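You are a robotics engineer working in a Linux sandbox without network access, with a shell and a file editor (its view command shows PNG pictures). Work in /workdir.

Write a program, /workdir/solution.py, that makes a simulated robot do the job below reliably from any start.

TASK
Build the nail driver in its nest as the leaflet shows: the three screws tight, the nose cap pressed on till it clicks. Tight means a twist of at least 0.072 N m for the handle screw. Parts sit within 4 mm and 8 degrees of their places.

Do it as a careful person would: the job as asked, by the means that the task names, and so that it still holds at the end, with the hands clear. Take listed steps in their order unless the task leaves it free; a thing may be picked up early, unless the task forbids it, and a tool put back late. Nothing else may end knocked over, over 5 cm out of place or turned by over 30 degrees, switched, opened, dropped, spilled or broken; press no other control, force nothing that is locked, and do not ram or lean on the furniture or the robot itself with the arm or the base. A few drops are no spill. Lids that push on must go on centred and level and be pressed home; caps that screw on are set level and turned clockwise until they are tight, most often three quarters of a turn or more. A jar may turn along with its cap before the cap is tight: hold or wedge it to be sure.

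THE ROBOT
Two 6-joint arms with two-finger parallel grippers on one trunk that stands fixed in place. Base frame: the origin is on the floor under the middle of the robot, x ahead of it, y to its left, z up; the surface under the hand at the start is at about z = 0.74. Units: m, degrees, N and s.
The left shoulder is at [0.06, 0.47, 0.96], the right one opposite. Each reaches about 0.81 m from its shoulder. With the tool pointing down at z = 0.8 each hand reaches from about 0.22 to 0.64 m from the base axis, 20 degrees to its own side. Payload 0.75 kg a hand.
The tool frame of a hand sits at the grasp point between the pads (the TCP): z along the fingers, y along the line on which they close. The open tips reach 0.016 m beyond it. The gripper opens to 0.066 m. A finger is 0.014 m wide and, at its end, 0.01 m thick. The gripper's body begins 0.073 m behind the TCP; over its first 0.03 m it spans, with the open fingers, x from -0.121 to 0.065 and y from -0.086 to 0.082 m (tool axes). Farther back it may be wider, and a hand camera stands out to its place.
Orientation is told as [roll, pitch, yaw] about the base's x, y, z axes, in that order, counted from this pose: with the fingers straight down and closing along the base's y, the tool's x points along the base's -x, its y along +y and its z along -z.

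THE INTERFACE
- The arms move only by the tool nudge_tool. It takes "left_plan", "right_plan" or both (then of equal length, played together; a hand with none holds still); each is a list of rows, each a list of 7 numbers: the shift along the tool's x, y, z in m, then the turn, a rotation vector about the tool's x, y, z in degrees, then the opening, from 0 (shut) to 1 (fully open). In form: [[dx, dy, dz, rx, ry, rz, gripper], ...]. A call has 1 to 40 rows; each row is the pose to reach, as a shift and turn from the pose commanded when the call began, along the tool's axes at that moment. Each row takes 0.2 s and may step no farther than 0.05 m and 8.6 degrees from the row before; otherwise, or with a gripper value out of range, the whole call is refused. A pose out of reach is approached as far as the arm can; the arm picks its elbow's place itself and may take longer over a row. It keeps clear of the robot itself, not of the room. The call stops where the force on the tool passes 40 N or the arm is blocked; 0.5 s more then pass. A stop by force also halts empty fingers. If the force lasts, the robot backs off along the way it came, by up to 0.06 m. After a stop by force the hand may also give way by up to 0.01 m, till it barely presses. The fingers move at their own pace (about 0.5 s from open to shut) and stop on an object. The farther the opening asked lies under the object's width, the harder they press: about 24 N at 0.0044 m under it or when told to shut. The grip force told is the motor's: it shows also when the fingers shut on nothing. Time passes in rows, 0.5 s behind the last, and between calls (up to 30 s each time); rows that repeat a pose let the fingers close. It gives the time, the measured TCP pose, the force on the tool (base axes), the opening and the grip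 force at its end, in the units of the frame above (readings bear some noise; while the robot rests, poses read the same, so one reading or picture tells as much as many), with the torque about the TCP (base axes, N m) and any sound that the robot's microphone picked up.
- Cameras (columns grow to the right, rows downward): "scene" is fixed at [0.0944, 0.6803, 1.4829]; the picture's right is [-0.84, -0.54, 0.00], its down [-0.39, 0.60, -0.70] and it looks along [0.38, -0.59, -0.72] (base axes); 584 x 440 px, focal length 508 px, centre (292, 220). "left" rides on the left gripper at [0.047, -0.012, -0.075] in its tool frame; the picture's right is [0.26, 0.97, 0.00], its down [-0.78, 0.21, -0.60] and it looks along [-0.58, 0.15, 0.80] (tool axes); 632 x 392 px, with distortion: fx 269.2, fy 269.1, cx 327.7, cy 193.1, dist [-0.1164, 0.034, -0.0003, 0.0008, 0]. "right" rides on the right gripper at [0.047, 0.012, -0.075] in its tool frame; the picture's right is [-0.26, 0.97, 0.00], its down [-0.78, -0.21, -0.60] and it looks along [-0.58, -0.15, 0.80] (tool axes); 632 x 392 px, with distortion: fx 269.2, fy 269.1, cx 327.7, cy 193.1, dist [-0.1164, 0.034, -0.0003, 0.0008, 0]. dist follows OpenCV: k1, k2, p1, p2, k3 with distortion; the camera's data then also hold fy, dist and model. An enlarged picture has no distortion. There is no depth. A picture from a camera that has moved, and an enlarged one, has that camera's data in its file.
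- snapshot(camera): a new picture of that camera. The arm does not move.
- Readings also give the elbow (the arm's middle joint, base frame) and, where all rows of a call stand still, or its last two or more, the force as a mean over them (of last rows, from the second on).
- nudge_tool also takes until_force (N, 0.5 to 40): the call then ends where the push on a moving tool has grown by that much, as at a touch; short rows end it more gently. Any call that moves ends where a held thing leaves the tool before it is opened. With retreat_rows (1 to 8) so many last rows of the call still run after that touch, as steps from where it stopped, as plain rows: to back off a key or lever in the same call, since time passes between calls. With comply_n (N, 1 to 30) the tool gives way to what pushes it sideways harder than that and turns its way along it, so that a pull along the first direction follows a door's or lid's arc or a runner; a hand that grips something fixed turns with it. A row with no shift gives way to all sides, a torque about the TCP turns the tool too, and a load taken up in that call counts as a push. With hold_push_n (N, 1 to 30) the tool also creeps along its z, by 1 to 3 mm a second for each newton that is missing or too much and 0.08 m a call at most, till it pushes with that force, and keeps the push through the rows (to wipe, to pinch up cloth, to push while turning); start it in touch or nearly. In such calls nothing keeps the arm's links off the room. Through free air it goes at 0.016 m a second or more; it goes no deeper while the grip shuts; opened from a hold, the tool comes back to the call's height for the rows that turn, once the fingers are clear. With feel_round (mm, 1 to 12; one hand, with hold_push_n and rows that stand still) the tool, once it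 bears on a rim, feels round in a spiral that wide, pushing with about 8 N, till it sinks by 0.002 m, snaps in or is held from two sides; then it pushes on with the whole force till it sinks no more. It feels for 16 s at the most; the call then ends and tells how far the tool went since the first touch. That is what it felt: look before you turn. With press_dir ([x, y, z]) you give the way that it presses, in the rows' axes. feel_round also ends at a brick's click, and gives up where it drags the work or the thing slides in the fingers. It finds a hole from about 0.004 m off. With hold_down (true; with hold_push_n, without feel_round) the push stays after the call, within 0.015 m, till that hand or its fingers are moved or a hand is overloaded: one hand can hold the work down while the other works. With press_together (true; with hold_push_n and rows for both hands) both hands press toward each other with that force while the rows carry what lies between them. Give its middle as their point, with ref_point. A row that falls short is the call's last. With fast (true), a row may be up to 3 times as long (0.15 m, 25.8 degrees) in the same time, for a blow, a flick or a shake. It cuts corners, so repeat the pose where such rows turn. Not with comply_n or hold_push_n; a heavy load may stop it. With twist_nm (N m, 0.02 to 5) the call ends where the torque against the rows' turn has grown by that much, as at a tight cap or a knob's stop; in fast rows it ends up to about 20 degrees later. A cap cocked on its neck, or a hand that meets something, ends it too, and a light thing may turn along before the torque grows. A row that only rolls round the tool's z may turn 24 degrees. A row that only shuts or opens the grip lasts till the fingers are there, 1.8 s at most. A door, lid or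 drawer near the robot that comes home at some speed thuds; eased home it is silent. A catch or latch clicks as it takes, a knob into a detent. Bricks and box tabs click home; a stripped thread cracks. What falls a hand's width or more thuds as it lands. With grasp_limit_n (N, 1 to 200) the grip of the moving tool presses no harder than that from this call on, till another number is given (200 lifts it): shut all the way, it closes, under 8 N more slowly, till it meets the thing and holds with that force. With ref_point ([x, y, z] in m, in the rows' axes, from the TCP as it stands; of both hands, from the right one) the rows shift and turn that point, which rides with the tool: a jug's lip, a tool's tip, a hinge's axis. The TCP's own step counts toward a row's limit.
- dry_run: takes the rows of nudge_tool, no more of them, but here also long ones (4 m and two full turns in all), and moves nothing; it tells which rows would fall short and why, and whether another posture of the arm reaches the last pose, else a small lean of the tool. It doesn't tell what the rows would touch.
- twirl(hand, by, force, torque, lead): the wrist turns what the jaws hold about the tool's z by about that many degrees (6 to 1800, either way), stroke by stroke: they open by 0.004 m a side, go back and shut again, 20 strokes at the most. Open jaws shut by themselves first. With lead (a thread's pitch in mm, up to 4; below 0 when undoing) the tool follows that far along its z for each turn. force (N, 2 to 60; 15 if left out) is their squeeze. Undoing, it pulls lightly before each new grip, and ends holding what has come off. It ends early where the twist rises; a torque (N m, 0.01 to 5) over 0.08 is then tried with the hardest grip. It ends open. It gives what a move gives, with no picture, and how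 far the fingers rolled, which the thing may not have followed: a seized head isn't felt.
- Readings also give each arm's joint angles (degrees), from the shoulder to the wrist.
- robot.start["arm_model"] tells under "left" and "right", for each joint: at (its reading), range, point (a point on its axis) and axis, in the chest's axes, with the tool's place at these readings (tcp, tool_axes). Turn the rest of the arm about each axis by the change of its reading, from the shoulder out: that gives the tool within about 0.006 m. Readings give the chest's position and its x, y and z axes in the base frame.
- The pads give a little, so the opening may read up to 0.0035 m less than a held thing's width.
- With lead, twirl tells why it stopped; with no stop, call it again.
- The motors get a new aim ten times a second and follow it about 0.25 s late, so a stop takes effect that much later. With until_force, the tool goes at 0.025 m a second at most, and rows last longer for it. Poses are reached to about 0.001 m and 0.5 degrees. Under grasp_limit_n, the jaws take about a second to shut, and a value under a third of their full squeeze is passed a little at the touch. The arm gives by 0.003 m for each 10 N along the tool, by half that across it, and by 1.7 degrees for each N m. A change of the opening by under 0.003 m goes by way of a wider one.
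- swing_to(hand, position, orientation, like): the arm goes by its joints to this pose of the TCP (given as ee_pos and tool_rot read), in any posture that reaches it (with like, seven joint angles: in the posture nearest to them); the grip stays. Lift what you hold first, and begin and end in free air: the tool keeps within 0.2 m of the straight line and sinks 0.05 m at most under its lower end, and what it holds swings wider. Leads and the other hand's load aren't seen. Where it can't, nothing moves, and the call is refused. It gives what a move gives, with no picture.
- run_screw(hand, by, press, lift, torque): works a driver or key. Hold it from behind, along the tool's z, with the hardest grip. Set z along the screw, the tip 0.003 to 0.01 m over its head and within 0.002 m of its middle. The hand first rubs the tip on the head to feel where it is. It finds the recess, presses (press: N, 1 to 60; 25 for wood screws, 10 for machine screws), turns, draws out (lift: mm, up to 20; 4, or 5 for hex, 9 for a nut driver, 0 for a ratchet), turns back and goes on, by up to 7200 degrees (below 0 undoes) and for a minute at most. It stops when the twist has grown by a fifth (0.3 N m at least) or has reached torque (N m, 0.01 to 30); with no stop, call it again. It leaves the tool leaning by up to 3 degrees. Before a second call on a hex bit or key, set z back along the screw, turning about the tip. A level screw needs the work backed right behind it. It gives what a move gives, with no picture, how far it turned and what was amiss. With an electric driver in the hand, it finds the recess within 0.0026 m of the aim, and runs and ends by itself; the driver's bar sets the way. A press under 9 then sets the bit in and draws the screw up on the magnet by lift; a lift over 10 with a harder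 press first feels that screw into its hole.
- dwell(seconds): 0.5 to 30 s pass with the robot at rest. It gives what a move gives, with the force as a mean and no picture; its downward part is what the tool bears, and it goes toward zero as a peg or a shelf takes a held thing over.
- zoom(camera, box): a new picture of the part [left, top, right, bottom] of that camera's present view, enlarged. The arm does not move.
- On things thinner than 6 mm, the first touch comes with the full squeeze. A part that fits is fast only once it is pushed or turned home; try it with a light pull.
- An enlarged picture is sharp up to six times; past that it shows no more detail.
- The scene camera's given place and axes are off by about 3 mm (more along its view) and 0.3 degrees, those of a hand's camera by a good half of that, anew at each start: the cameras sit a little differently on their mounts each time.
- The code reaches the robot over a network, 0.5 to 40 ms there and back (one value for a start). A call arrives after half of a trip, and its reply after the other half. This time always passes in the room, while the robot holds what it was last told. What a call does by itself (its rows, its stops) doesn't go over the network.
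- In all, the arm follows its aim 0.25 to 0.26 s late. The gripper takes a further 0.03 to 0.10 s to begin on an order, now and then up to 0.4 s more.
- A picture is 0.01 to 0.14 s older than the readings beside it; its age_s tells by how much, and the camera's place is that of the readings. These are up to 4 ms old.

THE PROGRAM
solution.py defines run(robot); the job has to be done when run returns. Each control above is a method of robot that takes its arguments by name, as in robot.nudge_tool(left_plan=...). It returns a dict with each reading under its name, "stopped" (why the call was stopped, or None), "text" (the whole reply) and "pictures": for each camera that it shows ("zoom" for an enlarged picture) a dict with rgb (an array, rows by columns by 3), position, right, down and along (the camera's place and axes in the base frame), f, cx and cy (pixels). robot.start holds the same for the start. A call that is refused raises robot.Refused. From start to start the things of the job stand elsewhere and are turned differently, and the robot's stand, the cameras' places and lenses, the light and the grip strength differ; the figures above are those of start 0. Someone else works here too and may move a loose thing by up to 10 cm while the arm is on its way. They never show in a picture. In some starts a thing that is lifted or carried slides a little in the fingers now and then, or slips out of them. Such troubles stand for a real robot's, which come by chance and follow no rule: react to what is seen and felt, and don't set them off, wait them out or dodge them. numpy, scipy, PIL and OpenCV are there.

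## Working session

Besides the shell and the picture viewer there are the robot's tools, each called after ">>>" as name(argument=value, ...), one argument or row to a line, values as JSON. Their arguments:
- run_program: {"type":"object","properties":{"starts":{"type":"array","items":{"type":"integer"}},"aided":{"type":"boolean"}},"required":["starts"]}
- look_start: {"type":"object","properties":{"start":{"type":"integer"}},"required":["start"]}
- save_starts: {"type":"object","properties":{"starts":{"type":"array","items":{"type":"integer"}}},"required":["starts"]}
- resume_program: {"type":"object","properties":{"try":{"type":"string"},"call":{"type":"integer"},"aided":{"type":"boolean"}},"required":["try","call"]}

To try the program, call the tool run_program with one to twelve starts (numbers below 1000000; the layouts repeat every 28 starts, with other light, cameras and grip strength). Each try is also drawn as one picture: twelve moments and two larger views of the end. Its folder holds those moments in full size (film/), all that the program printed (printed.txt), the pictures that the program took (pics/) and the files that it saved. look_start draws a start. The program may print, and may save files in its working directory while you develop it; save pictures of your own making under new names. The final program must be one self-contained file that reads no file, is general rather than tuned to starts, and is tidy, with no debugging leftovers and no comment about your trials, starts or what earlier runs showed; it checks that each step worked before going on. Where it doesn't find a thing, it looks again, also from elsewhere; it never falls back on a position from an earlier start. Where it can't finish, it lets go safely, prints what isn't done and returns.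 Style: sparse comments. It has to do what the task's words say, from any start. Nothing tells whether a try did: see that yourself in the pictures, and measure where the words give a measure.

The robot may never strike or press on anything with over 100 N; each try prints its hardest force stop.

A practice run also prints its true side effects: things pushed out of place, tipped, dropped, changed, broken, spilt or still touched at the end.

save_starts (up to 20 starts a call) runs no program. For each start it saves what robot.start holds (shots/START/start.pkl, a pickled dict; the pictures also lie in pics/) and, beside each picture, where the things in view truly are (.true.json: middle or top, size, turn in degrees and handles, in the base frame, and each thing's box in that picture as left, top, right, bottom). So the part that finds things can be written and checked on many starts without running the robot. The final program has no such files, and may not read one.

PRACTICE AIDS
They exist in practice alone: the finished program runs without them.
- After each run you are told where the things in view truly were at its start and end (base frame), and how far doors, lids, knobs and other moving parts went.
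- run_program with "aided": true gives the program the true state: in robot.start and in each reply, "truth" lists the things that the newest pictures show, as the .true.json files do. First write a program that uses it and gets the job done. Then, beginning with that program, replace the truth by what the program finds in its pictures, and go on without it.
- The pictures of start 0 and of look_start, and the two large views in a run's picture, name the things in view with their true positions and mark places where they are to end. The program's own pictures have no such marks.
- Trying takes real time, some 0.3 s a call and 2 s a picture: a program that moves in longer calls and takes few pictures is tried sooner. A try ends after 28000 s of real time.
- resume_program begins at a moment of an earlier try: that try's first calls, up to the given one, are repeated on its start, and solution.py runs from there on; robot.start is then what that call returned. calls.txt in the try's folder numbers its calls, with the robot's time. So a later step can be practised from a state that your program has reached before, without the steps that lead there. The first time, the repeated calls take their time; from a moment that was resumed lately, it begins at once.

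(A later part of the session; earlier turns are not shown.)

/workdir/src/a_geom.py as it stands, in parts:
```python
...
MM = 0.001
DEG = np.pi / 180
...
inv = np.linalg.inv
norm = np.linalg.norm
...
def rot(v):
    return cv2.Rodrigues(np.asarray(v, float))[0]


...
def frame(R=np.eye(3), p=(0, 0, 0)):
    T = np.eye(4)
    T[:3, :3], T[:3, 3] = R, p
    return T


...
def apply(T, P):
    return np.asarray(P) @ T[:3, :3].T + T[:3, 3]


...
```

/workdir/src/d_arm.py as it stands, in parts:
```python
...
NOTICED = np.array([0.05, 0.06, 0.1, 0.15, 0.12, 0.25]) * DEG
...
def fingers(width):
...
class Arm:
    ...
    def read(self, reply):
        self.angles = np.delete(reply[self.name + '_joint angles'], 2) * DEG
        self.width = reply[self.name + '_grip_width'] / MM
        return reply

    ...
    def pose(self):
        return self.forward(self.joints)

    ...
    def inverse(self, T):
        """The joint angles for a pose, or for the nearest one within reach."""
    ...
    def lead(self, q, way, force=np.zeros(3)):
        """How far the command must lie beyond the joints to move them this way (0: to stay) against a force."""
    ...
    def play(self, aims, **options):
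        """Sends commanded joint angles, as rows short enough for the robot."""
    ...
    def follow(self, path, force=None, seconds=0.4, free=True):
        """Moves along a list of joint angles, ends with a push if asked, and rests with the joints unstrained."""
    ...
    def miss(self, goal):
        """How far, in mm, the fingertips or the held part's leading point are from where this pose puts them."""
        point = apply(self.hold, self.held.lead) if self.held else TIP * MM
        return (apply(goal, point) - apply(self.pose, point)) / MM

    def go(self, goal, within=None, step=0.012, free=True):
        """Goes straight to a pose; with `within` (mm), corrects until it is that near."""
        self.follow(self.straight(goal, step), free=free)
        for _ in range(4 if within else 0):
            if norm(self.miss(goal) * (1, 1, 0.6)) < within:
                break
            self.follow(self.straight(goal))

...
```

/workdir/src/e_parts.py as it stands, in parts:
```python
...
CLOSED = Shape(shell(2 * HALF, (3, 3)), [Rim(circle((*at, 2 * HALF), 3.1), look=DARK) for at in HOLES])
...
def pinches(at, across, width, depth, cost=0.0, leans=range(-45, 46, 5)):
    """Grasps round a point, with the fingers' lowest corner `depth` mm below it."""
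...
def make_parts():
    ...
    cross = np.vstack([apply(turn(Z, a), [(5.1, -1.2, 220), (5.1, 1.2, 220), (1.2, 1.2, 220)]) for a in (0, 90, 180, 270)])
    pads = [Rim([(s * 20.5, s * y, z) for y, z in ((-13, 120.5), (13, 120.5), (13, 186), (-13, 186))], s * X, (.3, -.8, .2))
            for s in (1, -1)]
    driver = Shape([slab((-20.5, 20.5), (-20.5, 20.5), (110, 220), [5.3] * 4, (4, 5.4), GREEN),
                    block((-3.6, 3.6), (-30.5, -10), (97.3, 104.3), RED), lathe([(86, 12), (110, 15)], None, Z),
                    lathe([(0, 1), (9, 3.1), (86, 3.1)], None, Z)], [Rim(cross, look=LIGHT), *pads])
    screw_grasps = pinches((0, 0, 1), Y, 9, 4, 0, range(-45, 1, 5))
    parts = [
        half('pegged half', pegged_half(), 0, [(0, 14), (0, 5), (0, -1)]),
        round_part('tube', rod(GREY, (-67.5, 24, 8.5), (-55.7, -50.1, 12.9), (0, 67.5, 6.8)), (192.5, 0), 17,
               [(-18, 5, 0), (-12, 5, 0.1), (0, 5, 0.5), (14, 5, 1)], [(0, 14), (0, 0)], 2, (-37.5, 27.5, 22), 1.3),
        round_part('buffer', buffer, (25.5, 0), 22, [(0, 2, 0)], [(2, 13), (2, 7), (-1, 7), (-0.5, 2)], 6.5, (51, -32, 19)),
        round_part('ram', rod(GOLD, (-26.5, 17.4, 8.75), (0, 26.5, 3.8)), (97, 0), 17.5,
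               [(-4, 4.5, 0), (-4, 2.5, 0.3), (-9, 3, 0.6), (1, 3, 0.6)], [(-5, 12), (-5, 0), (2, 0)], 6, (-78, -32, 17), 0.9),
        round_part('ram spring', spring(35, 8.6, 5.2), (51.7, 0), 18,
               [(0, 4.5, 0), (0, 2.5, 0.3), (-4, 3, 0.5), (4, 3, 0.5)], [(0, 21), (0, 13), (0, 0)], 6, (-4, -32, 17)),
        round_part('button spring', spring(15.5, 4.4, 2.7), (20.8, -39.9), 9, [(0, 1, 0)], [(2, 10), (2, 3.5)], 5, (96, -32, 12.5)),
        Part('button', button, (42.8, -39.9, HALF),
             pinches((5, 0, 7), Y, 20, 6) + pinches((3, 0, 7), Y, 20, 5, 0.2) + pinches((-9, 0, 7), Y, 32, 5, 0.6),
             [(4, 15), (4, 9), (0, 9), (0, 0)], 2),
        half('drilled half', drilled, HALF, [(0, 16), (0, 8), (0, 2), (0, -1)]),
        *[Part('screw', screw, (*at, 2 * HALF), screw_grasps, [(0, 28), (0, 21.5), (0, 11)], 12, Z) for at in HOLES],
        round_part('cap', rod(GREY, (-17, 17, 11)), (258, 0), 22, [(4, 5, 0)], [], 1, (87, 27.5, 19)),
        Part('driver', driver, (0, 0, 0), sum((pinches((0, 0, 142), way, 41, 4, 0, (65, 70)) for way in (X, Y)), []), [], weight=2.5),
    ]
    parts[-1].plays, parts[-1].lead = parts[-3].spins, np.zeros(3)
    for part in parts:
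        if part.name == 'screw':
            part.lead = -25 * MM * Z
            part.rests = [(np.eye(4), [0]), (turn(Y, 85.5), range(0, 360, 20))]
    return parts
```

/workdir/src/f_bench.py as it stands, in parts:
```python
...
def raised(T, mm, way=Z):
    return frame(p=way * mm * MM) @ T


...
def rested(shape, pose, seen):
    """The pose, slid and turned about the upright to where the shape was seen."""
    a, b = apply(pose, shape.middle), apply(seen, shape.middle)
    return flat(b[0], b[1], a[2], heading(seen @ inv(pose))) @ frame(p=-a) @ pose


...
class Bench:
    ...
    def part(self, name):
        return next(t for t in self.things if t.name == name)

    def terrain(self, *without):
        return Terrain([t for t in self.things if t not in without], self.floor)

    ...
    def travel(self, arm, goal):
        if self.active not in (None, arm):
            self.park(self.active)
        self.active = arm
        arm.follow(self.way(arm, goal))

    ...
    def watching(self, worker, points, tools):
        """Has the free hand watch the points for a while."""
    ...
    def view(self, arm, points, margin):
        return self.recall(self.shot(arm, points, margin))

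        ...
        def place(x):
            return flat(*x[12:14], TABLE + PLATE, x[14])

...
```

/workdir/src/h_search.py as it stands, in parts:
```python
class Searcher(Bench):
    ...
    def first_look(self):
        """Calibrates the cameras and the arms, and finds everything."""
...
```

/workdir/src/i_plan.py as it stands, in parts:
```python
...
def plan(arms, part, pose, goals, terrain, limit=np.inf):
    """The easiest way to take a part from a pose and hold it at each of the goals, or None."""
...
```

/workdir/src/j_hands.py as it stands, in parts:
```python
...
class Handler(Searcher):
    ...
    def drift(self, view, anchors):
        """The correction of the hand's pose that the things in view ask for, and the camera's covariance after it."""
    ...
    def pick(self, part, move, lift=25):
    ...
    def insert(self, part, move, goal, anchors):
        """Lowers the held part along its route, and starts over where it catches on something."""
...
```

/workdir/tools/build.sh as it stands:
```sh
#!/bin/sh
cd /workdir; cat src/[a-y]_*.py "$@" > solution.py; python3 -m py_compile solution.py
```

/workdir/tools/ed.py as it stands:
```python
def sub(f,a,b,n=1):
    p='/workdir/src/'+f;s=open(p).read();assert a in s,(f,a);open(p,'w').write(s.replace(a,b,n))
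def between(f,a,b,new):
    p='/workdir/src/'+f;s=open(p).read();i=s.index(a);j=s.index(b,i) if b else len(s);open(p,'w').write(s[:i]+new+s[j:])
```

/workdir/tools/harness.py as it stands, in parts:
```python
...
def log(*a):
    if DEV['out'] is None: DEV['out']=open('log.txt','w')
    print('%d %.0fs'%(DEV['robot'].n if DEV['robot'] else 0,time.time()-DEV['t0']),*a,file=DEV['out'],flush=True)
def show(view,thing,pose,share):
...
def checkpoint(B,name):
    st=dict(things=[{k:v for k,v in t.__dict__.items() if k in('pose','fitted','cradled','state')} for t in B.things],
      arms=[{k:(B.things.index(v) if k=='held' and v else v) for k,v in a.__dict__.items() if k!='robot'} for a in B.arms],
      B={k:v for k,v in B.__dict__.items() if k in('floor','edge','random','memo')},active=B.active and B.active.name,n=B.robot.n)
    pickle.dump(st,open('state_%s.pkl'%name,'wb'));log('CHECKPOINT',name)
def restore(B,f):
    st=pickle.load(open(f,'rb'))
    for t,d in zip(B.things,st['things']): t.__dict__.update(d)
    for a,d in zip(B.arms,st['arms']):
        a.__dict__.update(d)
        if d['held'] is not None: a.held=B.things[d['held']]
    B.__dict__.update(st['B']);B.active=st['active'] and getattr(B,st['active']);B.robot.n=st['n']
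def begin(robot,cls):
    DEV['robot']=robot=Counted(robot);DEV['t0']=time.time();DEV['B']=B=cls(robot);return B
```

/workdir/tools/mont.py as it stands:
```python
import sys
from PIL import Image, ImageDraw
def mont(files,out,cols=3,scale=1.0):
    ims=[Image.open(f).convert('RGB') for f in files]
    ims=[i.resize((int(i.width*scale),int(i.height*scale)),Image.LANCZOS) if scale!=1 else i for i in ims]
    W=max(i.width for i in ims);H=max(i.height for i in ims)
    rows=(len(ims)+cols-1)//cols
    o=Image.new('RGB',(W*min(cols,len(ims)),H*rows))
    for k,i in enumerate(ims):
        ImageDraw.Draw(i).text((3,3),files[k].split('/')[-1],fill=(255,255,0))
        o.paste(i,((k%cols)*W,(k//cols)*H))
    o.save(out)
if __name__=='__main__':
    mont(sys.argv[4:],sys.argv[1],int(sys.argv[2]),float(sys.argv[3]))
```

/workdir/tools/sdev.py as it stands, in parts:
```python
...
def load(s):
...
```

View /tmp/m.png

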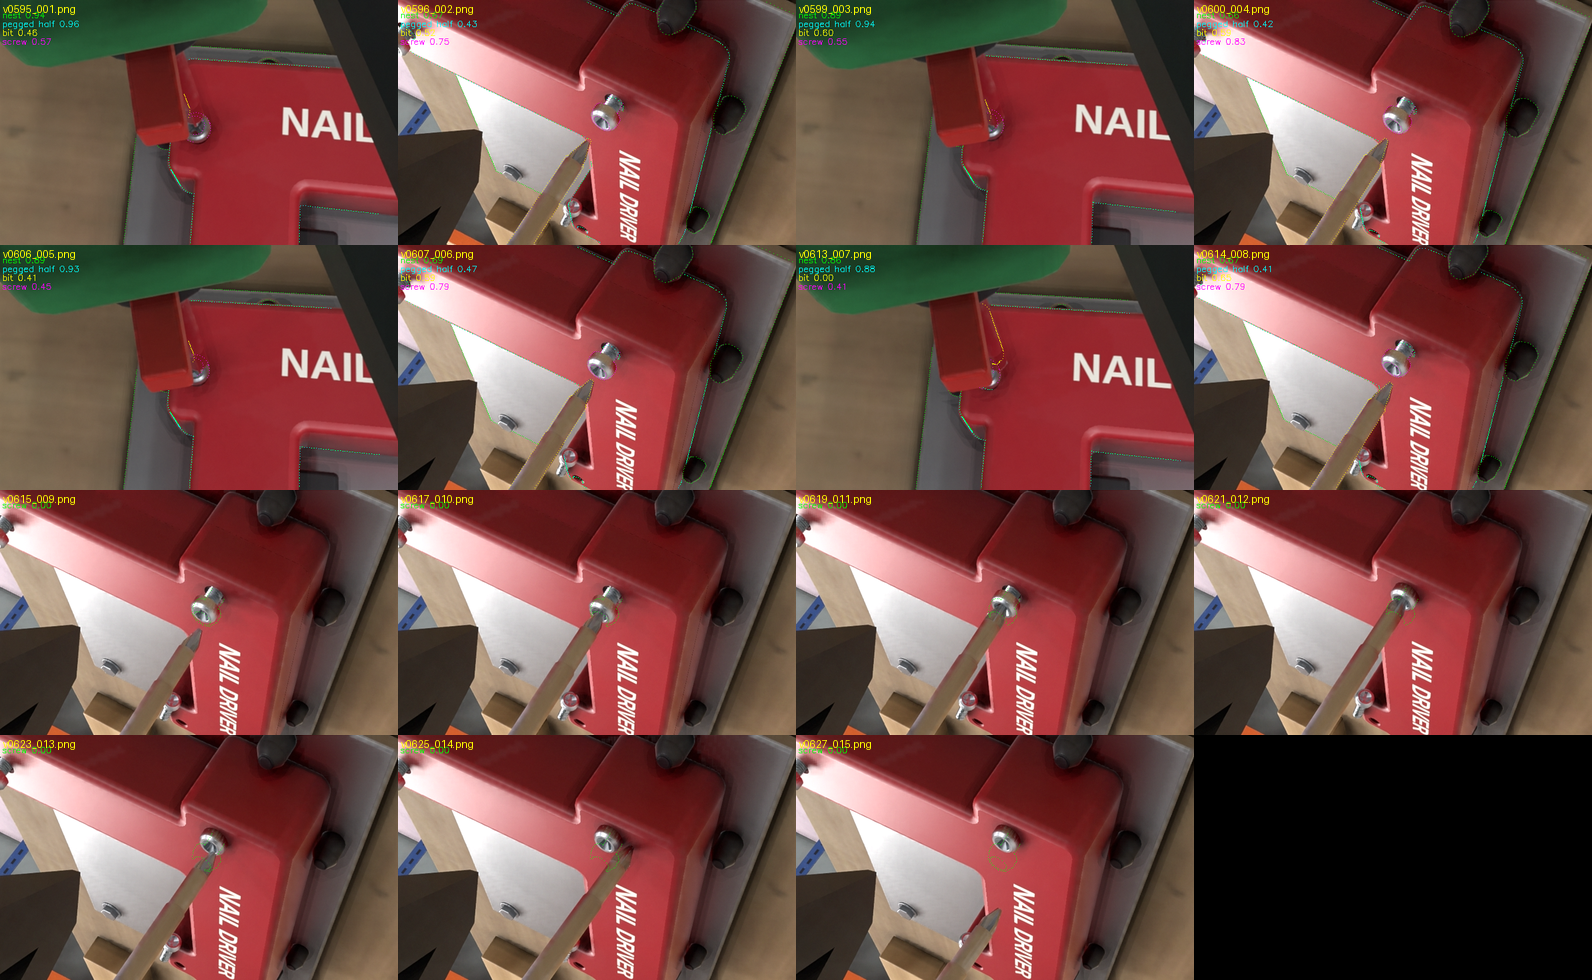

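```bash
cd /workdir
cat > /tmp/e.py <<'EOF'
exec(open('/workdir/tools/ed.py').read())
sub('e_parts.py',"sum((pinches((0, 0, 142), way, 41, 4, 0, (65, 70)) for way in (X, Y)), [])","pinches((0, 0, 142), Y, 41, 4, 0, (60, 65, 70))")
EOF
python3 /tmp/e.py
cat > /tmp/x5.py <<'EOF'
def tr(B,name): return [(t['centre'],t.get('tilt'),t.get('yaw')) for t in B.robot.truth if name in t['name']]
def run(robot):
    B=begin(robot,Handler)
    try:
        restore(B,'/workdir/runs/022_start3/state_screws.pkl')
        half=B.parts[0];half.shape=CLOSED;part=B.part('driver');screws=B.parts[8:11]
        goals=[raised(s.pose,4) for s in screws]
        move=plan(B.arms,part,part.pose,goals,B.terrain(part))
        arm=move.arm
        log('PLAN',arm.name,move.cost,[arm.inverse(s.tool)/DEG for s in [move.pick]+move.places])
        B.pick(part,move,80)
        screw=screws[2];tool=goals[2]@move.places[2].spin@inv(arm.hold)
        B.travel(arm,raised(tool,20))
        tip=goals[2][:3,3]
        with B.watching(arm,tip+np.outer((2,10,20),Z*MM),[raised(tool,20),tool,raised(tool,60)]):
            rng=np.random.default_rng(1)
            for k in range(30):
                T=frame(p=rng.uniform(-3,3,3)*MM)@raised(tool,12)
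                q0=arm.joints;arm.go(T,step=0.005)
                q=arm.inverse(T)
                log('move',(q-q0)/DEG,'err',(arm.joints-q)/DEG,'tip',arm.miss(T))
                if k%3==0:
                    for a in (arm,B.watcher):
                        v=B.view(a,tip+np.outer((0,12),Z*MM),30);B.drift(v,[B.nest,half]);show(v,part,arm.pose@arm.hold,k)
                    sh=[t for t in B.robot.truth if 'shaft' in t['name']]
                    log('   belief',(arm.pose@arm.hold)[:3,3]/MM,sh and (sh[0]['pivot'],sh[0]['axis']),(arm.pose@arm.hold)[:3,2])
            log(arm.learned/DEG)
            checkpoint(B,'over')
    except Exception:
        log(traceback.format_exc())
EOF
tools/build.sh tools/harness.py /tmp/x5.py
```

```text
(no output)
```

>>> resume_program(
  try="022_start3",
  call=577,
  aided=true,
)

```text
start 3: the program ran to its end; ended at 1025 s after 63 calls; force stops 0; side effects: nd power is still touched; picture: runs/027_start3/film.png
truly, at the start (base frame, m): pegged handle half middle [0.374, 0.23, 0.751], turned -128.0 degrees; collared nail tube middle [0.611, -0.11, 0.762], turned -14.0 degrees; brass ram middle [0.564, -0.056, 0.757], turned -15.0 degrees; ram spring middle [0.545, -0.128, 0.757], turned -15.0 degrees; nylon buffer middle [0.531, -0.181, 0.759], turned -15.0 degrees; release button middle [0.521, 0.062, 0.747], turned -110.0 degrees; button spring middle [0.52, -0.225, 0.752], turned -15.0 degrees; drilled handle half middle [0.588, 0.219, 0.749], turned -161.0 degrees; handle screw middle [0.631, -0.311, 0.754], turned -4.0 degrees; handle screw middle [0.372, -0.297, 0.754], turned 69.0 degrees; handle screw middle [0.391, -0.17, 0.754], turned -54.0 degrees; chrome nose cap middle [0.58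, -0.231, 0.759], turned -14.0 degrees; electric cross screwdriver middle [0.437, -0.372, 0.899], turned -90.0 degrees; way bar (green end pushed in: it drives in; red: o middle [0.433, -0.372, 0.848], slid to 0.005 (shut -0.005, open 0.005); cross screwdriver middle [0.527, -0.372, 0.837], turned -90.0 degrees; screw stand middle [0.345, -0.276, 0.751], turned -92.0 degrees
truly, at the end (base frame, m): pegged handle half middle [0.42, -0.01, 0.757], turned -90.0 degrees; collared nail tube middle [0.463, -0.128, 0.763], turned -179.0 degrees; release button middle [0.423, 0.023, 0.763], turned -90.0 degrees; drilled handle half middle [0.42, -0.01, 0.772], turned -90.0 degrees; handle screw middle [0.456, 0.056, 0.774], turned 47.0 degrees; handle screw middle [0.368, 0.039, 0.774], turned -46.0 degrees; handle screw middle [0.429, -0.052, 0.782], turned 164.0 degrees; chrome nose cap middle [0.582, -0.231, 0.759], turned 164.0 degrees; electric cross screwdriver middle [0.366, 0.038, 0.948], turned -89.0 degrees; electric cross screwdriver shaft middle [0.365, 0.036, 0.844], turned to -0.0 degrees (shut 0.0, open 360.0); works board middle [0.576, -0.139, 0.749], turned -105.0 degrees; rusty striker middle [0.442, 0.58, 0.792], turned -90.0 degrees; screw stand middle [0.345, -0.276, 0.751], turned -92.0 degrees; striker stand middle [0.442, 0.58, 0.76], turned -90.0 degrees; cross screwdriver middle [0.527, -0.373, 0.837], turned -90.0 degrees; screwdriver block middle [0.483, -0.371, 0.775], turned -90.0 degrees
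truly, parts that move: way bar (green end pushed in: it drives in; red: o slides from -5 (shut) to 5 (open) mm: 5 at the start, 5 to 5 on the way, 5 at the end; electric cross screwdriver shaft turns from 0 (shut) to 360 (open) degrees: -0 at the start, -0 to -0 on the way, -0 at the end; electric cross screwdriver shaft turns from 0 (shut) to 360 (open) degrees: -0 at the start, -0 to -0 on the way, -0 at the end; electric cross screwdriver shaft turns from 0 (shut) to 360 (open) degrees: -0 at the start, -0 to -0 on the way, -0 at the end; electric cross screwdriver shaft turns from 0 (shut) to 360 (open) degrees: -0 at the start, -0 to -0 on the way, -0 at the end; electric cross screwdriver shaft turns from 0 (shut) to 360 (open) degrees: -0 at the start, -0 to -0 on the way, -0 at the end; electric cross screwdriver shaft turns from 0 (shut) to 360 (open) degrees: -0 at the start, -0 to -0 on the way, -0 at the end; electric cross screwdriver shaft turns from 0 (shut) to 360 (open) degrees: -0 at the start, -0 to -0 on the way, -0 at the end
```

```bash
cd /workdir; cut -c1-260 runs/027_start3/log.txt ; python3 tools/mont.py /tmp/m.png 3 0.8 $(ls runs/027_start3/v0*.png | head -6)
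```

```text
577 2s PLAN right 15.999999999999996 [array([-12.84,  24.6 , 110.74,  59.92,  77.3 ,  44.61]), array([40.6 , 41.25, 70.01, 68.31, 44.94, 89.19]), array([30.04, 25.98, 97.66, 76.71, 50.52, 69.32]), array([46.26, 27.98, 94.15, 81.36, 37.37, 75.17])]
580 8s sight driver 0.81 [ 0.02 -2.37  0.62  0.05 -0.05  0.02]
585 14s pick miss [ 0.77  0.8  -0.22] width 41.9
587 17s lifted [0.86] [ 2.96  0.14 -1.95 -1.02  0.22 -0.13]
590 27s move [ 0.19  1.45 -0.22  1.21 -0.43 -1.69] err [ 0.01  0.05 -0.08  0.19 -0.17 -0.11] tip [-1.06 -0.66 -0.24]
592 30s    belief [370.35  44.63 798.91] ([0.371, 0.041, 0.795], [-0.01, 0.01, 1.0]) [-0. -0.  1.]
593 32s move [-0.58 -0.37  0.25 -0.52  0.68  0.16] err [-0.12  0.37 -0.25  0.52  0.22 -0.46] tip [-0.92 -1.45  0.79]
594 33s move [ 0.23 -0.45  0.24 -0.61 -0.3   0.65] err [ 0.07  0.25 -0.04  0.01 -0.1   0.25] tip [0.91 0.03 2.37]
595 34s move [ 0.56 -0.55  0.56  0.45 -0.47 -0.44] err [ 0.04  0.25 -0.26  0.05 -0.23 -0.06] tip [-1.61 -1.    0.78]
597 36s    belief [367.99  43.78 800.25] ([0.369, 0.04, 0.796], [-0.01, 0.01, 1.0]) [-0.  0.  1.]
598 38s move [-0.19  0.12 -0.06 -0.04  0.35 -0.05] err [-0.01  0.18 -0.04 -0.26 -0.05  0.25] tip [0.09 0.94 2.13]
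599 39s move [-0.41 -0.62  0.66  0.37  0.36 -0.65] err [ 0.01  0.02  0.14  0.23 -0.06 -0.15] tip [0.38 0.11 0.67]
600 40s move [ 0.2  -0.3  -0.11 -0.48 -0.06  0.6 ] err [ 0.1  -0.1   0.01  0.08  0.06 -0.1 ] tip [ 0.94 -0.96 -1.17]
602 42s    belief [366.5   40.8  803.48] ([0.367, 0.037, 0.799], [-0.01, 0.01, 1.0]) [-0. -0.  1.]
603 44s move [-0.03  0.18 -0.45 -0.5  -0.05  0.69] err [ 0.03  0.12 -0.05  0.1   0.05  0.01] tip [ 0.6  -0.45  0.64]
604 45s move [-0.27  0.77 -0.91 -0.26  0.17  0.03] err [-0.13  0.03  0.01 -0.24  0.13  0.17] tip [-0.31  1.36  0.81]
605 47s move [ 0.2  -1.14  1.35  0.57 -0.24 -0.53] err [-0.    0.04  0.05  0.03  0.04 -0.17] tip [0.2  0.22 0.68]
607 49s    belief [367.68  39.01 802.94] ([0.368, 0.035, 0.799], [-0.01, 0.01, 1.0]) [-0.  0.  1.]
608 51s move [-0.15  0.29 -0.16  0.18  0.04 -0.22] err [ 0.05  0.01 -0.04  0.22 -0.04 -0.18] tip [-0.08 -0.98 -0.53]
609 52s move [ 0.07  0.35 -0.98 -0.97  0.07  1.23] err [-0.07  0.05  0.08  0.17  0.13 -0.13] tip [0.35 0.31 0.63]
610 54s move [ 0.43 -0.35  1.05  0.94 -0.6  -1.06] err [-0.13  0.05  0.15  0.36 -0.1  -0.44] tip [-1.4   0.69  0.9 ]
612 55s    belief [367.85  40.75 799.66] ([0.368, 0.037, 0.796], [-0.01, 0.01, 1.0]) [-0. -0.  1.]
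613 57s move [ 0.18 -0.18 -0.44 -0.87  0.15  1.12] err [ 0.12 -0.12  0.24  0.07 -0.05  0.08] tip [2.04 0.2  0.38]
614 58s move [-0.62  0.22 -0.4  -0.28  0.48 -0.13] err [ 0.02  0.08 -0.3  -0.52  0.02  0.73] tip [-0.06 -0.03 -0.16]
615 60s move [ 0.16  0.09  0.12  0.56 -0.17 -0.66] err [ 0.04  0.11 -0.12  0.14  0.07 -0.04] tip [ 0.39 -1.    0.  ]
617 62s    belief [368.88  42.34 802.32] ([0.369, 0.038, 0.797], [0.0, 0.01, 1.0]) [ 0. -0.  1.]
618 64s move [ 0.33 -0.1   0.19  0.07 -0.4   0.01] err [-0.13  0.1  -0.09 -0.37 -0.1   0.29] tip [-1.65  1.45  1.2 ]
619 65s move [-0.56 -0.18  0.07  0.05  0.7  -0.32] err [ 0.06  0.18 -0.17  0.45 -0.1  -0.68] tip [-1.37 -1.93 -0.18]
620 66s move [ 0.21 -0.69  0.99 -0.01 -0.19  0.27] err [-0.01  0.19  0.01  0.41 -0.01 -0.27] tip [ 0.12 -0.56  1.23]
622 69s    belief [367.24  39.32 801.7 ] ([0.367, 0.036, 0.798], [0.0, 0.01, 1.0]) [ 0. -0.  1.]
623 70s move [ 0.06  1.04 -1.65 -0.88  0.05  0.92] err [ 0.04 -0.04  0.15 -0.12 -0.15  0.08] tip [0.29 0.91 0.93]
624 72s move [-0.18 -1.07  1.55  0.8   0.15 -1.04] err [-0.02  0.17 -0.25 -0.1   0.05  0.04] tip [-0.85 -0.57  0.15]
625 74s move [ 0.22  0.93 -1.17 -0.24 -0.15  0.52] err [ 0.08 -0.03 -0.13  0.24  0.05 -0.02] tip [ 0.51 -1.8  -1.68]
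627 76s    belief [370.02  45.08 801.17] ([0.37, 0.041, 0.796], [0.0, 0.01, 1.0]) [ 0. -0.  1.]
628 77s move [ 0.09 -0.75  0.8  -0.33 -0.18  0.25] err [-0.09  0.15 -0.3   0.33 -0.02 -0.05] tip [-1.84 -1.51 -1.1 ]
629 79s move [-0.58  0.2   0.11 -0.32  0.56 -0.4 ] err [ 0.08  0.1  -0.01 -0.28  0.04  0.5 ] tip [1.8  0.45 1.49]
630 81s move [ 0.11 -0.02 -0.27  0.09 -0.16 -0.13] err [-0.11  0.02 -0.23  0.11  0.06 -0.17] tip [-1.94 -0.85 -1.61]
632 83s    belief [373.53  41.65 802.95] ([0.373, 0.038, 0.799], [-0.01, 0.01, 1.0]) [-0. -0.  1.]
633 84s move [ 0.72 -0.62  0.84  0.07 -0.57  0.33] err [-0.12  0.12 -0.04  0.03  0.17 -0.03] tip [-0.16  0.46  0.82]
634 85s move [-0.21  0.72 -1.09 -0.46  0.16  0.37] err [ 0.01 -0.02 -0.11 -0.14 -0.06  0.23] tip [-0.45 -0.26 -0.67]
635 87s move [ 0.24 -0.2   1.1   1.14 -0.31 -1.35] err [ 0.06 -0.2   0.2   0.06  0.01 -0.05] tip [ 1.1   0.16 -0.76]
637 89s    belief [366.59  42.72 799.83] ([0.367, 0.039, 0.795], [0.0, 0.01, 1.0]) [ 0. -0.  1.]
638 90s move [-0.75 -0.25 -0.24 -0.85  0.68  0.61] err [-0.05 -0.05 -0.06  0.05  0.02 -0.21] tip [-1.09 -0.31 -1.05]
639 92s move [ 0.58  0.11  0.64  0.87 -0.6  -0.63] err [ 0.02 -0.11  0.36  0.13  0.    0.13] tip [2.11 1.18 1.12]
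639 92s [[ 0.02 -0.29  0.09 -0.35 -0.04  0.22]
 [ 0.04 -0.16  0.03 -0.57 -0.19  0.07]
 [-0.01 -0.42  0.16 -0.13  0.1   0.38]]
639 92s CHECKPOINT over
```

View /tmp/m.png

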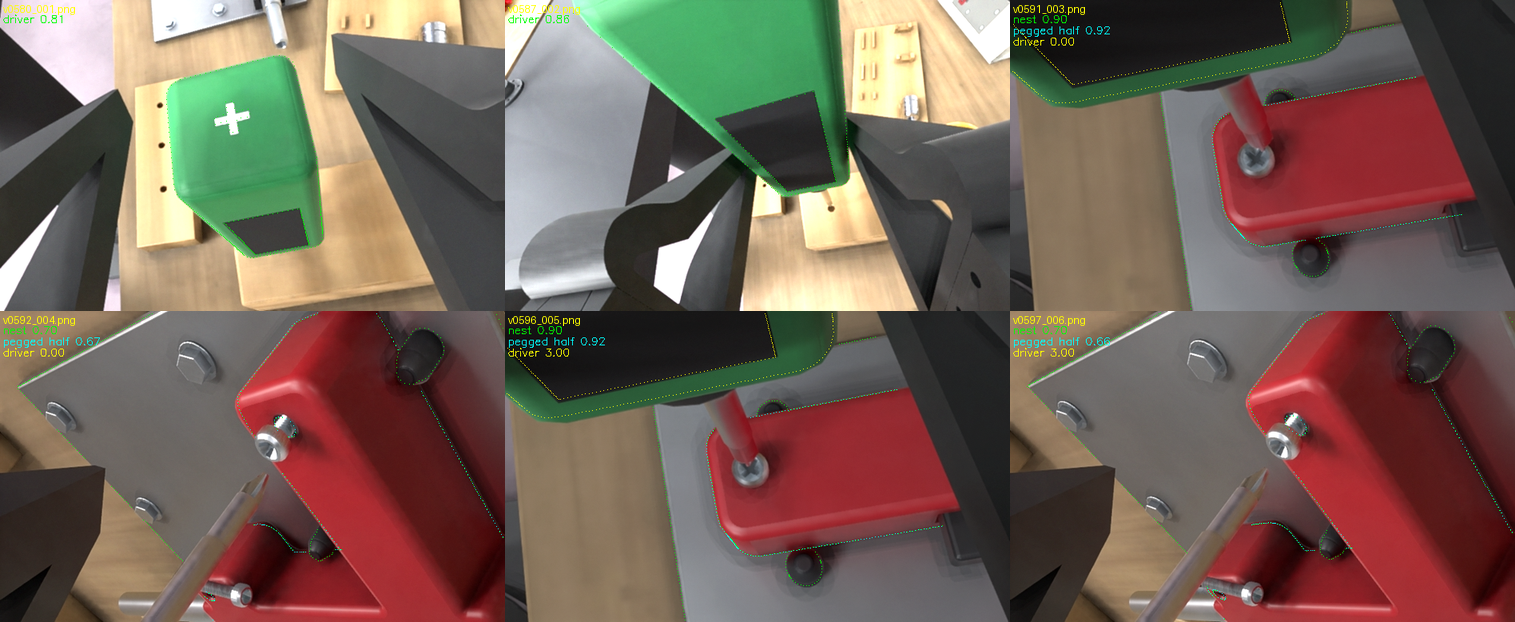

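```bash
cd /workdir
cat > /tmp/x5.py <<'EOF'
def run(robot):
    B=begin(robot,Handler)
    try:
        restore(B,'/workdir/runs/027_start3/state_over.pkl')
        half=B.parts[0];half.shape=CLOSED;part=B.part('driver');screw=B.parts[10];arm=B.right;B.watcher=B.left
        head=apply(screw.pose,4*MM*Z)
        def state(tag,r=None):
            v=B.view(B.left,head[None],16)
            sh=[t for t in B.robot.truth if 'shaft' in t['name']][0];sc=min([t for t in B.robot.truth if t['name']=='handle screw'],key=lambda t:norm(t['centre']-head))
            show(v,screw,screw.pose,0)
            log(tag,B.robot.t,(arm.pose@arm.hold)[:3,3]/MM,np.array(sh['pivot'])/MM,sh['axis'][:2],sh['now'],np.array(sc['centre'])/MM,sc['yaw'],r and r['right_ft_force'],r and [l for l in r['text'].split('\n') if not l.startswith(('left','right','chest','time'))],r and [k for k in r if not k.startswith(('left','right','chest','time'))])
            return np.array(sh['pivot']),np.array(sc['centre'])
        p,c=state('start')
        bias=np.array([-0.3,3.8,4.3])*MM
        head=np.r_[c[:2],.7885]+bias
        R=(arm.pose@arm.hold)[:3,:3];R=rot(np.cross(R[:,2],Z))@R
        tool=frame(R,head)@inv(arm.hold)
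        for k in range(6):
            arm.go(raised(tool,3),1.2,0.005)
            arm.go(raised(tool,-4.5),step=0.003,free=False)
            m=arm.miss(tool);log('touch',m);state('touch')
            if m[2]>1 and norm(m[:2])<1.3: break
        checkpoint(B,'touch')
        q0=arm.joints;q=arm.inverse(raised(arm.pose,-5));way=np.sign(q-q0)*(abs(q-q0)>NOTICED)
        for F,n in ((4,2),(7,3),(10,6),(13,3),(16,3),(20,3),(24,3)):
            r=arm.play([q+arm.lead(q,way,-F*Z)-arm.offsets]);state('F%d'%F,r)
            for _ in range(n-1):
                r=arm.read(B.robot.dwell(seconds=0.5));state('F%d'%F,r)
        arm.follow([arm.joints]);state('relaxed')
        arm.go(raised(tool,10));state('up')
    except Exception:
        log(traceback.format_exc())
EOF
tools/build.sh tools/harness.py /tmp/x5.py
```

```text
(no output)
```

>>> resume_program(
  try="027_start3",
  call=639,
  aided=true,
)

```text
start 3: the program ran to its end; ended at 1052 s after 54 calls; force stops 0; side effects: nd power is still touched; nd power/way is still touched; picture: runs/028_start3/film.png
truly, at the start (base frame, m): pegged handle half middle [0.374, 0.23, 0.751], turned -128.0 degrees; collared nail tube middle [0.611, -0.11, 0.762], turned -14.0 degrees; brass ram middle [0.564, -0.056, 0.757], turned -15.0 degrees; ram spring middle [0.545, -0.128, 0.757], turned -15.0 degrees; nylon buffer middle [0.531, -0.181, 0.759], turned -15.0 degrees; release button middle [0.521, 0.062, 0.747], turned -110.0 degrees; button spring middle [0.52, -0.225, 0.752], turned -15.0 degrees; drilled handle half middle [0.588, 0.219, 0.749], turned -161.0 degrees; handle screw middle [0.631, -0.311, 0.754], turned -4.0 degrees; handle screw middle [0.372, -0.297, 0.754],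 turned 69.0 degrees; handle screw middle [0.391, -0.17, 0.754], turned -54.0 degrees; chrome nose cap middle [0.58, -0.231, 0.759], turned -14.0 degrees; electric cross screwdriver middle [0.437, -0.372, 0.899], turned -90.0 degrees; way bar (green end pushed in: it drives in; red: o middle [0.433, -0.372, 0.848], slid to 0.005 (shut -0.005, open 0.005); cross screwdriver middle [0.527, -0.372, 0.837], turned -90.0 degrees; screw stand middle [0.345, -0.276, 0.751], turned -92.0 degrees
truly, at the end (base frame, m): pegged handle half middle [0.419, -0.01, 0.757], turned -90.0 degrees; collared nail tube middle [0.462, -0.127, 0.763], turned -179.0 degrees; release button middle [0.421, 0.022, 0.763], turned -90.0 degrees; drilled handle half middle [0.419, -0.01, 0.771], turned -90.0 degrees; handle screw middle [0.455, 0.056, 0.774], turned 47.0 degrees; handle screw middle [0.367, 0.04, 0.769], turned -133.0 degrees; handle screw middle [0.43, -0.038, 0.76], turned -104.0 degrees; chrome nose cap middle [0.582, -0.231, 0.759], turned 164.0 degrees; electric cross screwdriver middle [0.367, 0.035, 0.983], turned -89.0 degrees; electric cross screwdriver shaft middle [0.367, 0.048, 0.88], turned to -10211.6 degrees (shut 0.0, open 360.0); works board middle [0.576, -0.139, 0.749], turned -105.0 degrees; screw stand middle [0.345, -0.276, 0.751], turned -92.0 degrees; cross screwdriver middle [0.527, -0.373, 0.837], turned -90.0 degrees; screwdriver block middle [0.483, -0.371, 0.775], turned -90.0 degrees
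truly, parts that move: way bar (green end pushed in: it drives in; red: o slides from -5 (shut) to 5 (open) mm: 5 at the start, 4.9 to 5 on the way, 5 at the end; electric cross screwdriver shaft turns from 0 (shut) to 360 (open) degrees: -0 at the start, -0 to -0 on the way, -0 at the end; electric cross screwdriver shaft turns from 0 (shut) to 360 (open) degrees: -0 at the start, -0 to -0 on the way, -0 at the end; electric cross screwdriver shaft turns from 0 (shut) to 360 (open) degrees: -0 at the start, -20.2 to -0 on the way, -20.2 at the end; electric cross screwdriver shaft turns from 0 (shut) to 360 (open) degrees: -468 at the start, -468 to -468 on the way, -468 at the end; electric cross screwdriver shaft turns from 0 (shut) to 360 (open) degrees: -812.3 at the start, -812.3 to -812.3 on the way, -812.3 at the end; electric cross screwdriver shaft turns from 0 (shut) to 360 (open) degrees: -1593.3 at the start, -1599.9 to -1593.3 on the way, -1599.9 at the end; electric cross screwdriver shaft turns from 0 (shut) to 360 (open) degrees: -2211.7 at the start, -2217.4 to -2211.7 on the way, -2217.4 at the end
```

```bash
cd /workdir; cut -c1-230 runs/028_start3/log.txt 
```

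```text
640 2s start 0 [365.09  39.34 798.58] [365.  35. 794.] [0.0, 0.01] -0.0 [368.  39. 774.] -46.0 None None None
642 10s touch [-0.5  -1.08  1.91]
643 11s touch 1024.4 [368.2   43.88 790.89] [368.  40. 787.] [0.0, 0.01] -0.0 [368.  40. 774.] -47.0 None None None
643 11s CHECKPOINT touch
645 15s F4 1025.2 [368.64  44.91 791.4 ] [368.  40. 787.] [0.0, 0.01] -20.2 [368.  40. 774.] -67.0 [1.2, -1.2, 12.0] [] ['stopped', 'text', 'truth', 'pictures']
647 20s F4 1026.3 [367.87  44.44 789.89] [368.  40. 786.] [0.0, 0.01] -468.0 [368.  40. 773.] -152.0 [0.7, -0.9, 9.9] [] ['stopped', 'text', 'truth', 'pictures']
649 23s F7 1027.2 [367.91  44.73 789.27] [368.  40. 785.] [0.0, 0.01] -812.3 [368.  40. 772.] -136.0 [-1.5, -3.0, 15.0] [] ['stopped', 'text', 'truth', 'pictures']
651 28s F7 1028.2 [367.83  44.56 787.42] [368.  40. 783.] [0.0, 0.01] -1599.9 [368.  40. 771.] 160.0 [-0.4, -0.3, 13.8] [] ['stopped', 'text', 'truth', 'pictures']
653 33s F7 1029.3 [368.15  44.6  786.6 ] [368.  40. 782.] [0.0, 0.01] -2217.4 [368.  40. 769.] -64.0 [-1.2, -1.7, 12.6] [] ['stopped', 'text', 'truth', 'pictures']
655 36s F10 1030.1 [368.1   43.88 785.19] [368.  39. 782.] [0.0, 0.01] -2420.4 [368.  39. 769.] -116.0 [-3.4, -6.4, 19.6] [] ['stopped', 'text', 'truth', 'pictures']
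657 39s F10 1031.1 [369.37  43.6  785.67] [368.  39. 782.] [0.0, 0.01] -2721.0 [368.  39. 769.] -116.0 [-0.9, 2.2, 10.3] [] ['stopped', 'text', 'truth', 'pictures']
659 42s F10 1032.2 [369.02  42.91 783.43] [368.  39. 781.] [0.0, 0.01] -3103.9 [368.  39. 769.] -117.0 [-0.5, -2.1, 16.3] [] ['stopped', 'text', 'truth', 'pictures']
661 45s F10 1033.3 [369.02  42.91 783.43] [368.  39. 781.] [0.0, 0.01] -3370.8 [368.  39. 769.] -117.0 [-1.1, 0.0, 14.2] [] ['stopped', 'text', 'truth', 'pictures']
663 49s F10 1034.5 [368.12  43.23 782.42] [368.  39. 781.] [0.0, 0.01] -3643.9 [368.  40. 769.] -117.0 [-0.4, -1.1, 14.2] [] ['stopped', 'text', 'truth', 'pictures']
665 53s F10 1035.5 [368.12  43.23 782.42] [368.  39. 782.] [0.0, 0.01] -3920.1 [368.  39. 769.] -118.0 [-0.1, -3.4, 22.3] [] ['stopped', 'text', 'truth', 'pictures']
667 56s F13 1036.4 [368.37  43.74 782.81] [368.  39. 782.] [0.0, 0.01] -4154.8 [368.  39. 769.] -118.0 [2.7, -0.4, 17.5] [] ['stopped', 'text', 'truth', 'pictures']
669 59s F13 1037.5 [368.21  42.41 779.81] [367.  39. 781.] [0.0, 0.0] -4543.8 [367.  39. 769.] -118.0 [3.4, 2.6, 17.2] [] ['stopped', 'text', 'truth', 'pictures']
671 63s F13 1038.6 [368.34  42.67 780.01] [368.  39. 782.] [0.0, 0.0] -4927.7 [367.  39. 769.] -119.0 [3.2, 1.6, 17.9] [] ['stopped', 'text', 'truth', 'pictures']
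673 66s F16 1039.4 [368.53  41.61 779.34] [368.  39. 782.] [0.0, -0.01] -5241.2 [368.  39. 769.] -119.0 [6.5, 6.1, 22.1] [] ['stopped', 'text', 'truth', 'pictures']
675 71s F16 1040.4 [368.61  38.95 775.5 ] [367.  39. 781.] [0.01, -0.02] -5806.8 [367.  39. 769.] -119.0 [4.2, 1.8, 21.4] [] ['stopped', 'text', 'truth', 'pictures']
677 75s F16 1041.5 [369.48  38.18 774.49] [367.  39. 781.] [0.01, -0.02] -6256.0 [367.  39. 769.] -119.0 [2.9, 2.0, 19.3] [] ['stopped', 'text', 'truth', 'pictures']
679 78s F20 1042.4 [369.39  37.67 773.83] [367.  39. 782.] [0.01, -0.03] -6681.7 [367.  39. 769.] -119.0 [9.6, 9.9, 16.8] [] ['stopped', 'text', 'truth', 'pictures']
681 83s F20 1043.5 [368.48  34.22 768.64] [367.  39. 782.] [0.01, -0.04] -7359.6 [367.  39. 769.] -120.0 [0.9, -2.1, 27.0] [] ['stopped', 'text', 'truth', 'pictures']
683 87s F20 1044.6 [368.76  32.93 766.44] [367.  40. 782.] [0.01, -0.05] -8029.4 [367.  40. 769.] -126.0 [1.4, -4.2, 21.7] [] ['stopped', 'text', 'truth', 'pictures']
685 90s F24 1045.4 [368.76  30.91 763.05] [367.  39. 781.] [0.01, -0.06] -8500.2 [367.  39. 769.] -125.0 [6.2, 8.3, 11.6] [] ['stopped', 'text', 'truth', 'pictures']
687 94s F24 1046.4 [368.22  28.05 758.4 ] [367.  40. 782.] [0.01, -0.07] -9188.0 [367.  40. 769.] -126.0 [4.7, -1.7, 28.6] [] ['stopped', 'text', 'truth', 'pictures']
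689 98s F24 1047.5 [367.59  26.11 754.32] [367.  40. 781.] [0.01, -0.08] -9862.3 [367.  40. 769.] -127.0 [5.9, -0.9, 24.9] [] ['stopped', 'text', 'truth', 'pictures']
691 102s relaxed 1049.3 [367.67  25.72 753.77] [367.  40. 782.] [0.01, -0.08] -10211.6 [367.  40. 769.] -133.0 None None None
693 105s up 1051.7 [367.3   42.16 802.29] [366.  55. 831.] [0.0, -0.13] -10211.6 [367.  40. 769.] -133.0 None None None
```

```bash
cd /workdir
cat > /tmp/x3.py <<'EOF'
def tr(B,name): return [(t['centre'],t.get('tilt'),t.get('yaw')) for t in B.robot.truth if name in t['name']]
def put(B,part,goal,anchors):
    move=plan(B.arms,part,part.pose,[goal],B.terrain(part))
    log('PLAN',part.name,move and (move.arm.name,round(float(move.cost),2),move.pick.gap,round(float(move.places[0].lift),1),move.places[0].tool[2,:3]))
    B.pick(part,move);seen=B.insert(part,move,goal,anchors)
    log('TRUTH',tr(B,{'pegged half':'pegged','drilled half':'drilled','ram':'brass','button':'release','screw':'handle screw'}.get(part.name,part.name)))
    return seen
def run(robot):
    B=begin(robot,Handler)
    try:
        B.first_look()
        checkpoint(B,'looked')
        half=B.parts[0]
        for part in [B.parts[k] for k in (0,1,7)]:
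            seen=put(B,part,(B.nest.pose if part is half else half.pose)@part.home,[B.nest]+[half]*(part is not half))
            if part is half: half.pose=rested(half.shape,half.pose,seen)
            checkpoint(B,part.name.replace(' ','_'))
        half.shape=CLOSED;half.relief=None,[]
        B.parts[7].pose=None
        for part in B.parts[8:11]:
            part.pose=rested(part.shape,raised(half.pose@part.home,4.8),put(B,part,half.pose@part.home,[B.nest,half]))
        checkpoint(B,'screws')
    except Exception:
        log(traceback.format_exc())
EOF
tools/build.sh tools/harness.py /tmp/x3.py
```

```text
(no output)
```

>>> run_program(
  starts=[58],
  aided=true,
)

```text
start 58: the program ran to its end; ended at 202 s after 76 calls; force stops 0; side effects: none; picture: runs/029_start58/film.png
truly, at the start (base frame, m): pegged handle half middle [0.342, 0.15, 0.751], turned -94.0 degrees; collared nail tube middle [0.541, -0.202, 0.762], turned -17.0 degrees; brass ram middle [0.497, -0.145, 0.757], turned -17.0 degrees; ram spring middle [0.475, -0.216, 0.757], turned -17.0 degrees; nylon buffer middle [0.458, -0.269, 0.759], turned -17.0 degrees; release button middle [0.547, 0.256, 0.747], turned 104.0 degrees; button spring middle [0.445, -0.312, 0.752], turned -17.0 degrees; drilled handle half middle [0.508, 0.093, 0.749], turned -105.0 degrees; handle screw middle [0.334, -0.094, 0.76], turned -95.0 degrees; handle screw middle [0.303, -0.22, 0.754], turned 97.0 degrees; handle screw middle [0.353, -0.034, 0.76], turned 18.0 degrees; chrome nose cap middle [0.505, -0.321, 0.759], turned -17.0 degrees; electric cross screwdriver middle [0.397, -0.429, 0.899], turned -100.0 degrees; cross screwdriver middle [0.485, -0.445, 0.837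], turned -100.0 degrees; way bar (green end pushed in: it drives in; red: o middle [0.392, -0.428, 0.848], slid to 0.005 (shut -0.005, open 0.005); screwdriver block middle [0.442, -0.437, 0.775], turned -100.0 degrees
truly, at the end (base frame, m): pegged handle half middle [0.342, 0.15, 0.751], turned -94.0 degrees; collared nail tube middle [0.541, -0.202, 0.762], turned -17.0 degrees; brass ram middle [0.497, -0.145, 0.757], turned -17.0 degrees; ram spring middle [0.475, -0.216, 0.757], turned -17.0 degrees; nylon buffer middle [0.458, -0.269, 0.759], turned -17.0 degrees; release button middle [0.547, 0.256, 0.747], turned 104.0 degrees; button spring middle [0.445, -0.312, 0.752], turned -17.0 degrees; drilled handle half middle [0.508, 0.093, 0.749], turned -105.0 degrees; handle screw middle [0.334, -0.094, 0.76], turned -95.0 degrees; handle screw middle [0.303, -0.22, 0.754], turned 97.0 degrees; handle screw middle [0.353, -0.034, 0.76], turned 18.0 degrees; chrome nose cap middle [0.505, -0.321, 0.759], turned -17.0 degrees; screw stand middle [0.312, -0.335, 0.751], turned -90.0 degrees; way bar (green end pushed in: it drives in; red: o middle [0.392, -0.428, 0.848], slid to 0.005 (shut -0.005, open 0.005); electric cross screwdriver middle [0.397, -0.429, 0.899], turned -100.0 degrees; works board middle [0.504, -0.23, 0.749], turned -107.0 degrees
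truly, parts that move: way bar (green end pushed in: it drives in; red: o slides from -5 (shut) to 5 (open) mm: 5 at the start, 5 to 5 on the way, 5 at the end
```

```bash
cd /workdir; cut -c1-170 runs/029_start58/log.txt | grep -v align
```

```text
46 58s fingers left [0.45 1.   1.   1.   1.   1.   1.  ] [ 2.97  1.17 -0.1 ]
46 58s fingers right [1. 1. 1. 1. 1. 1. 1.] [ 0.73  0.95 -1.39]
76 151s Traceback (most recent call last):
  File "solution.py", line 1567, in run
    B.first_look()
    ~~~~~~~~~~~~^^
  File "solution.py", line 1267, in first_look
    self.take_stock(self.shots)
    ~~~~~~~~~~~~~~~^^^^^^^^^^^^
  File "solution.py", line 1295, in take_stock
    missing[0].pose = self.inspect(missing[0], middle)
                      ~~~~~~~~~~~~^^^^^^^^^^^^^^^^^^^^
  File "solution.py", line 1303, in inspect
    shots = [self.shoot(arm, point, 0.2, choice, point[None], 45) for choice in (200, 8, 8)]
             ~~~~~~~~~~^^^^^^^^^^^^^^^^^^^^^^^^^^^^^^^^^^^^^^^^^^
  File "solution.py", line 1226, in shoot
    self.travel(arm, pose)
    ~~~~~~~~~~~^^^^^^^^^^^
  File "solution.py", line 908, in travel
    arm.follow(self.way(arm, goal))
               ~~~~~~~~^^^^^^^^^^^
  File "solution.py", line 897, in way
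    raise Failed('no free way for the %s arm' % arm.name)
<run_path>.Failed: no free way for the right arm
```

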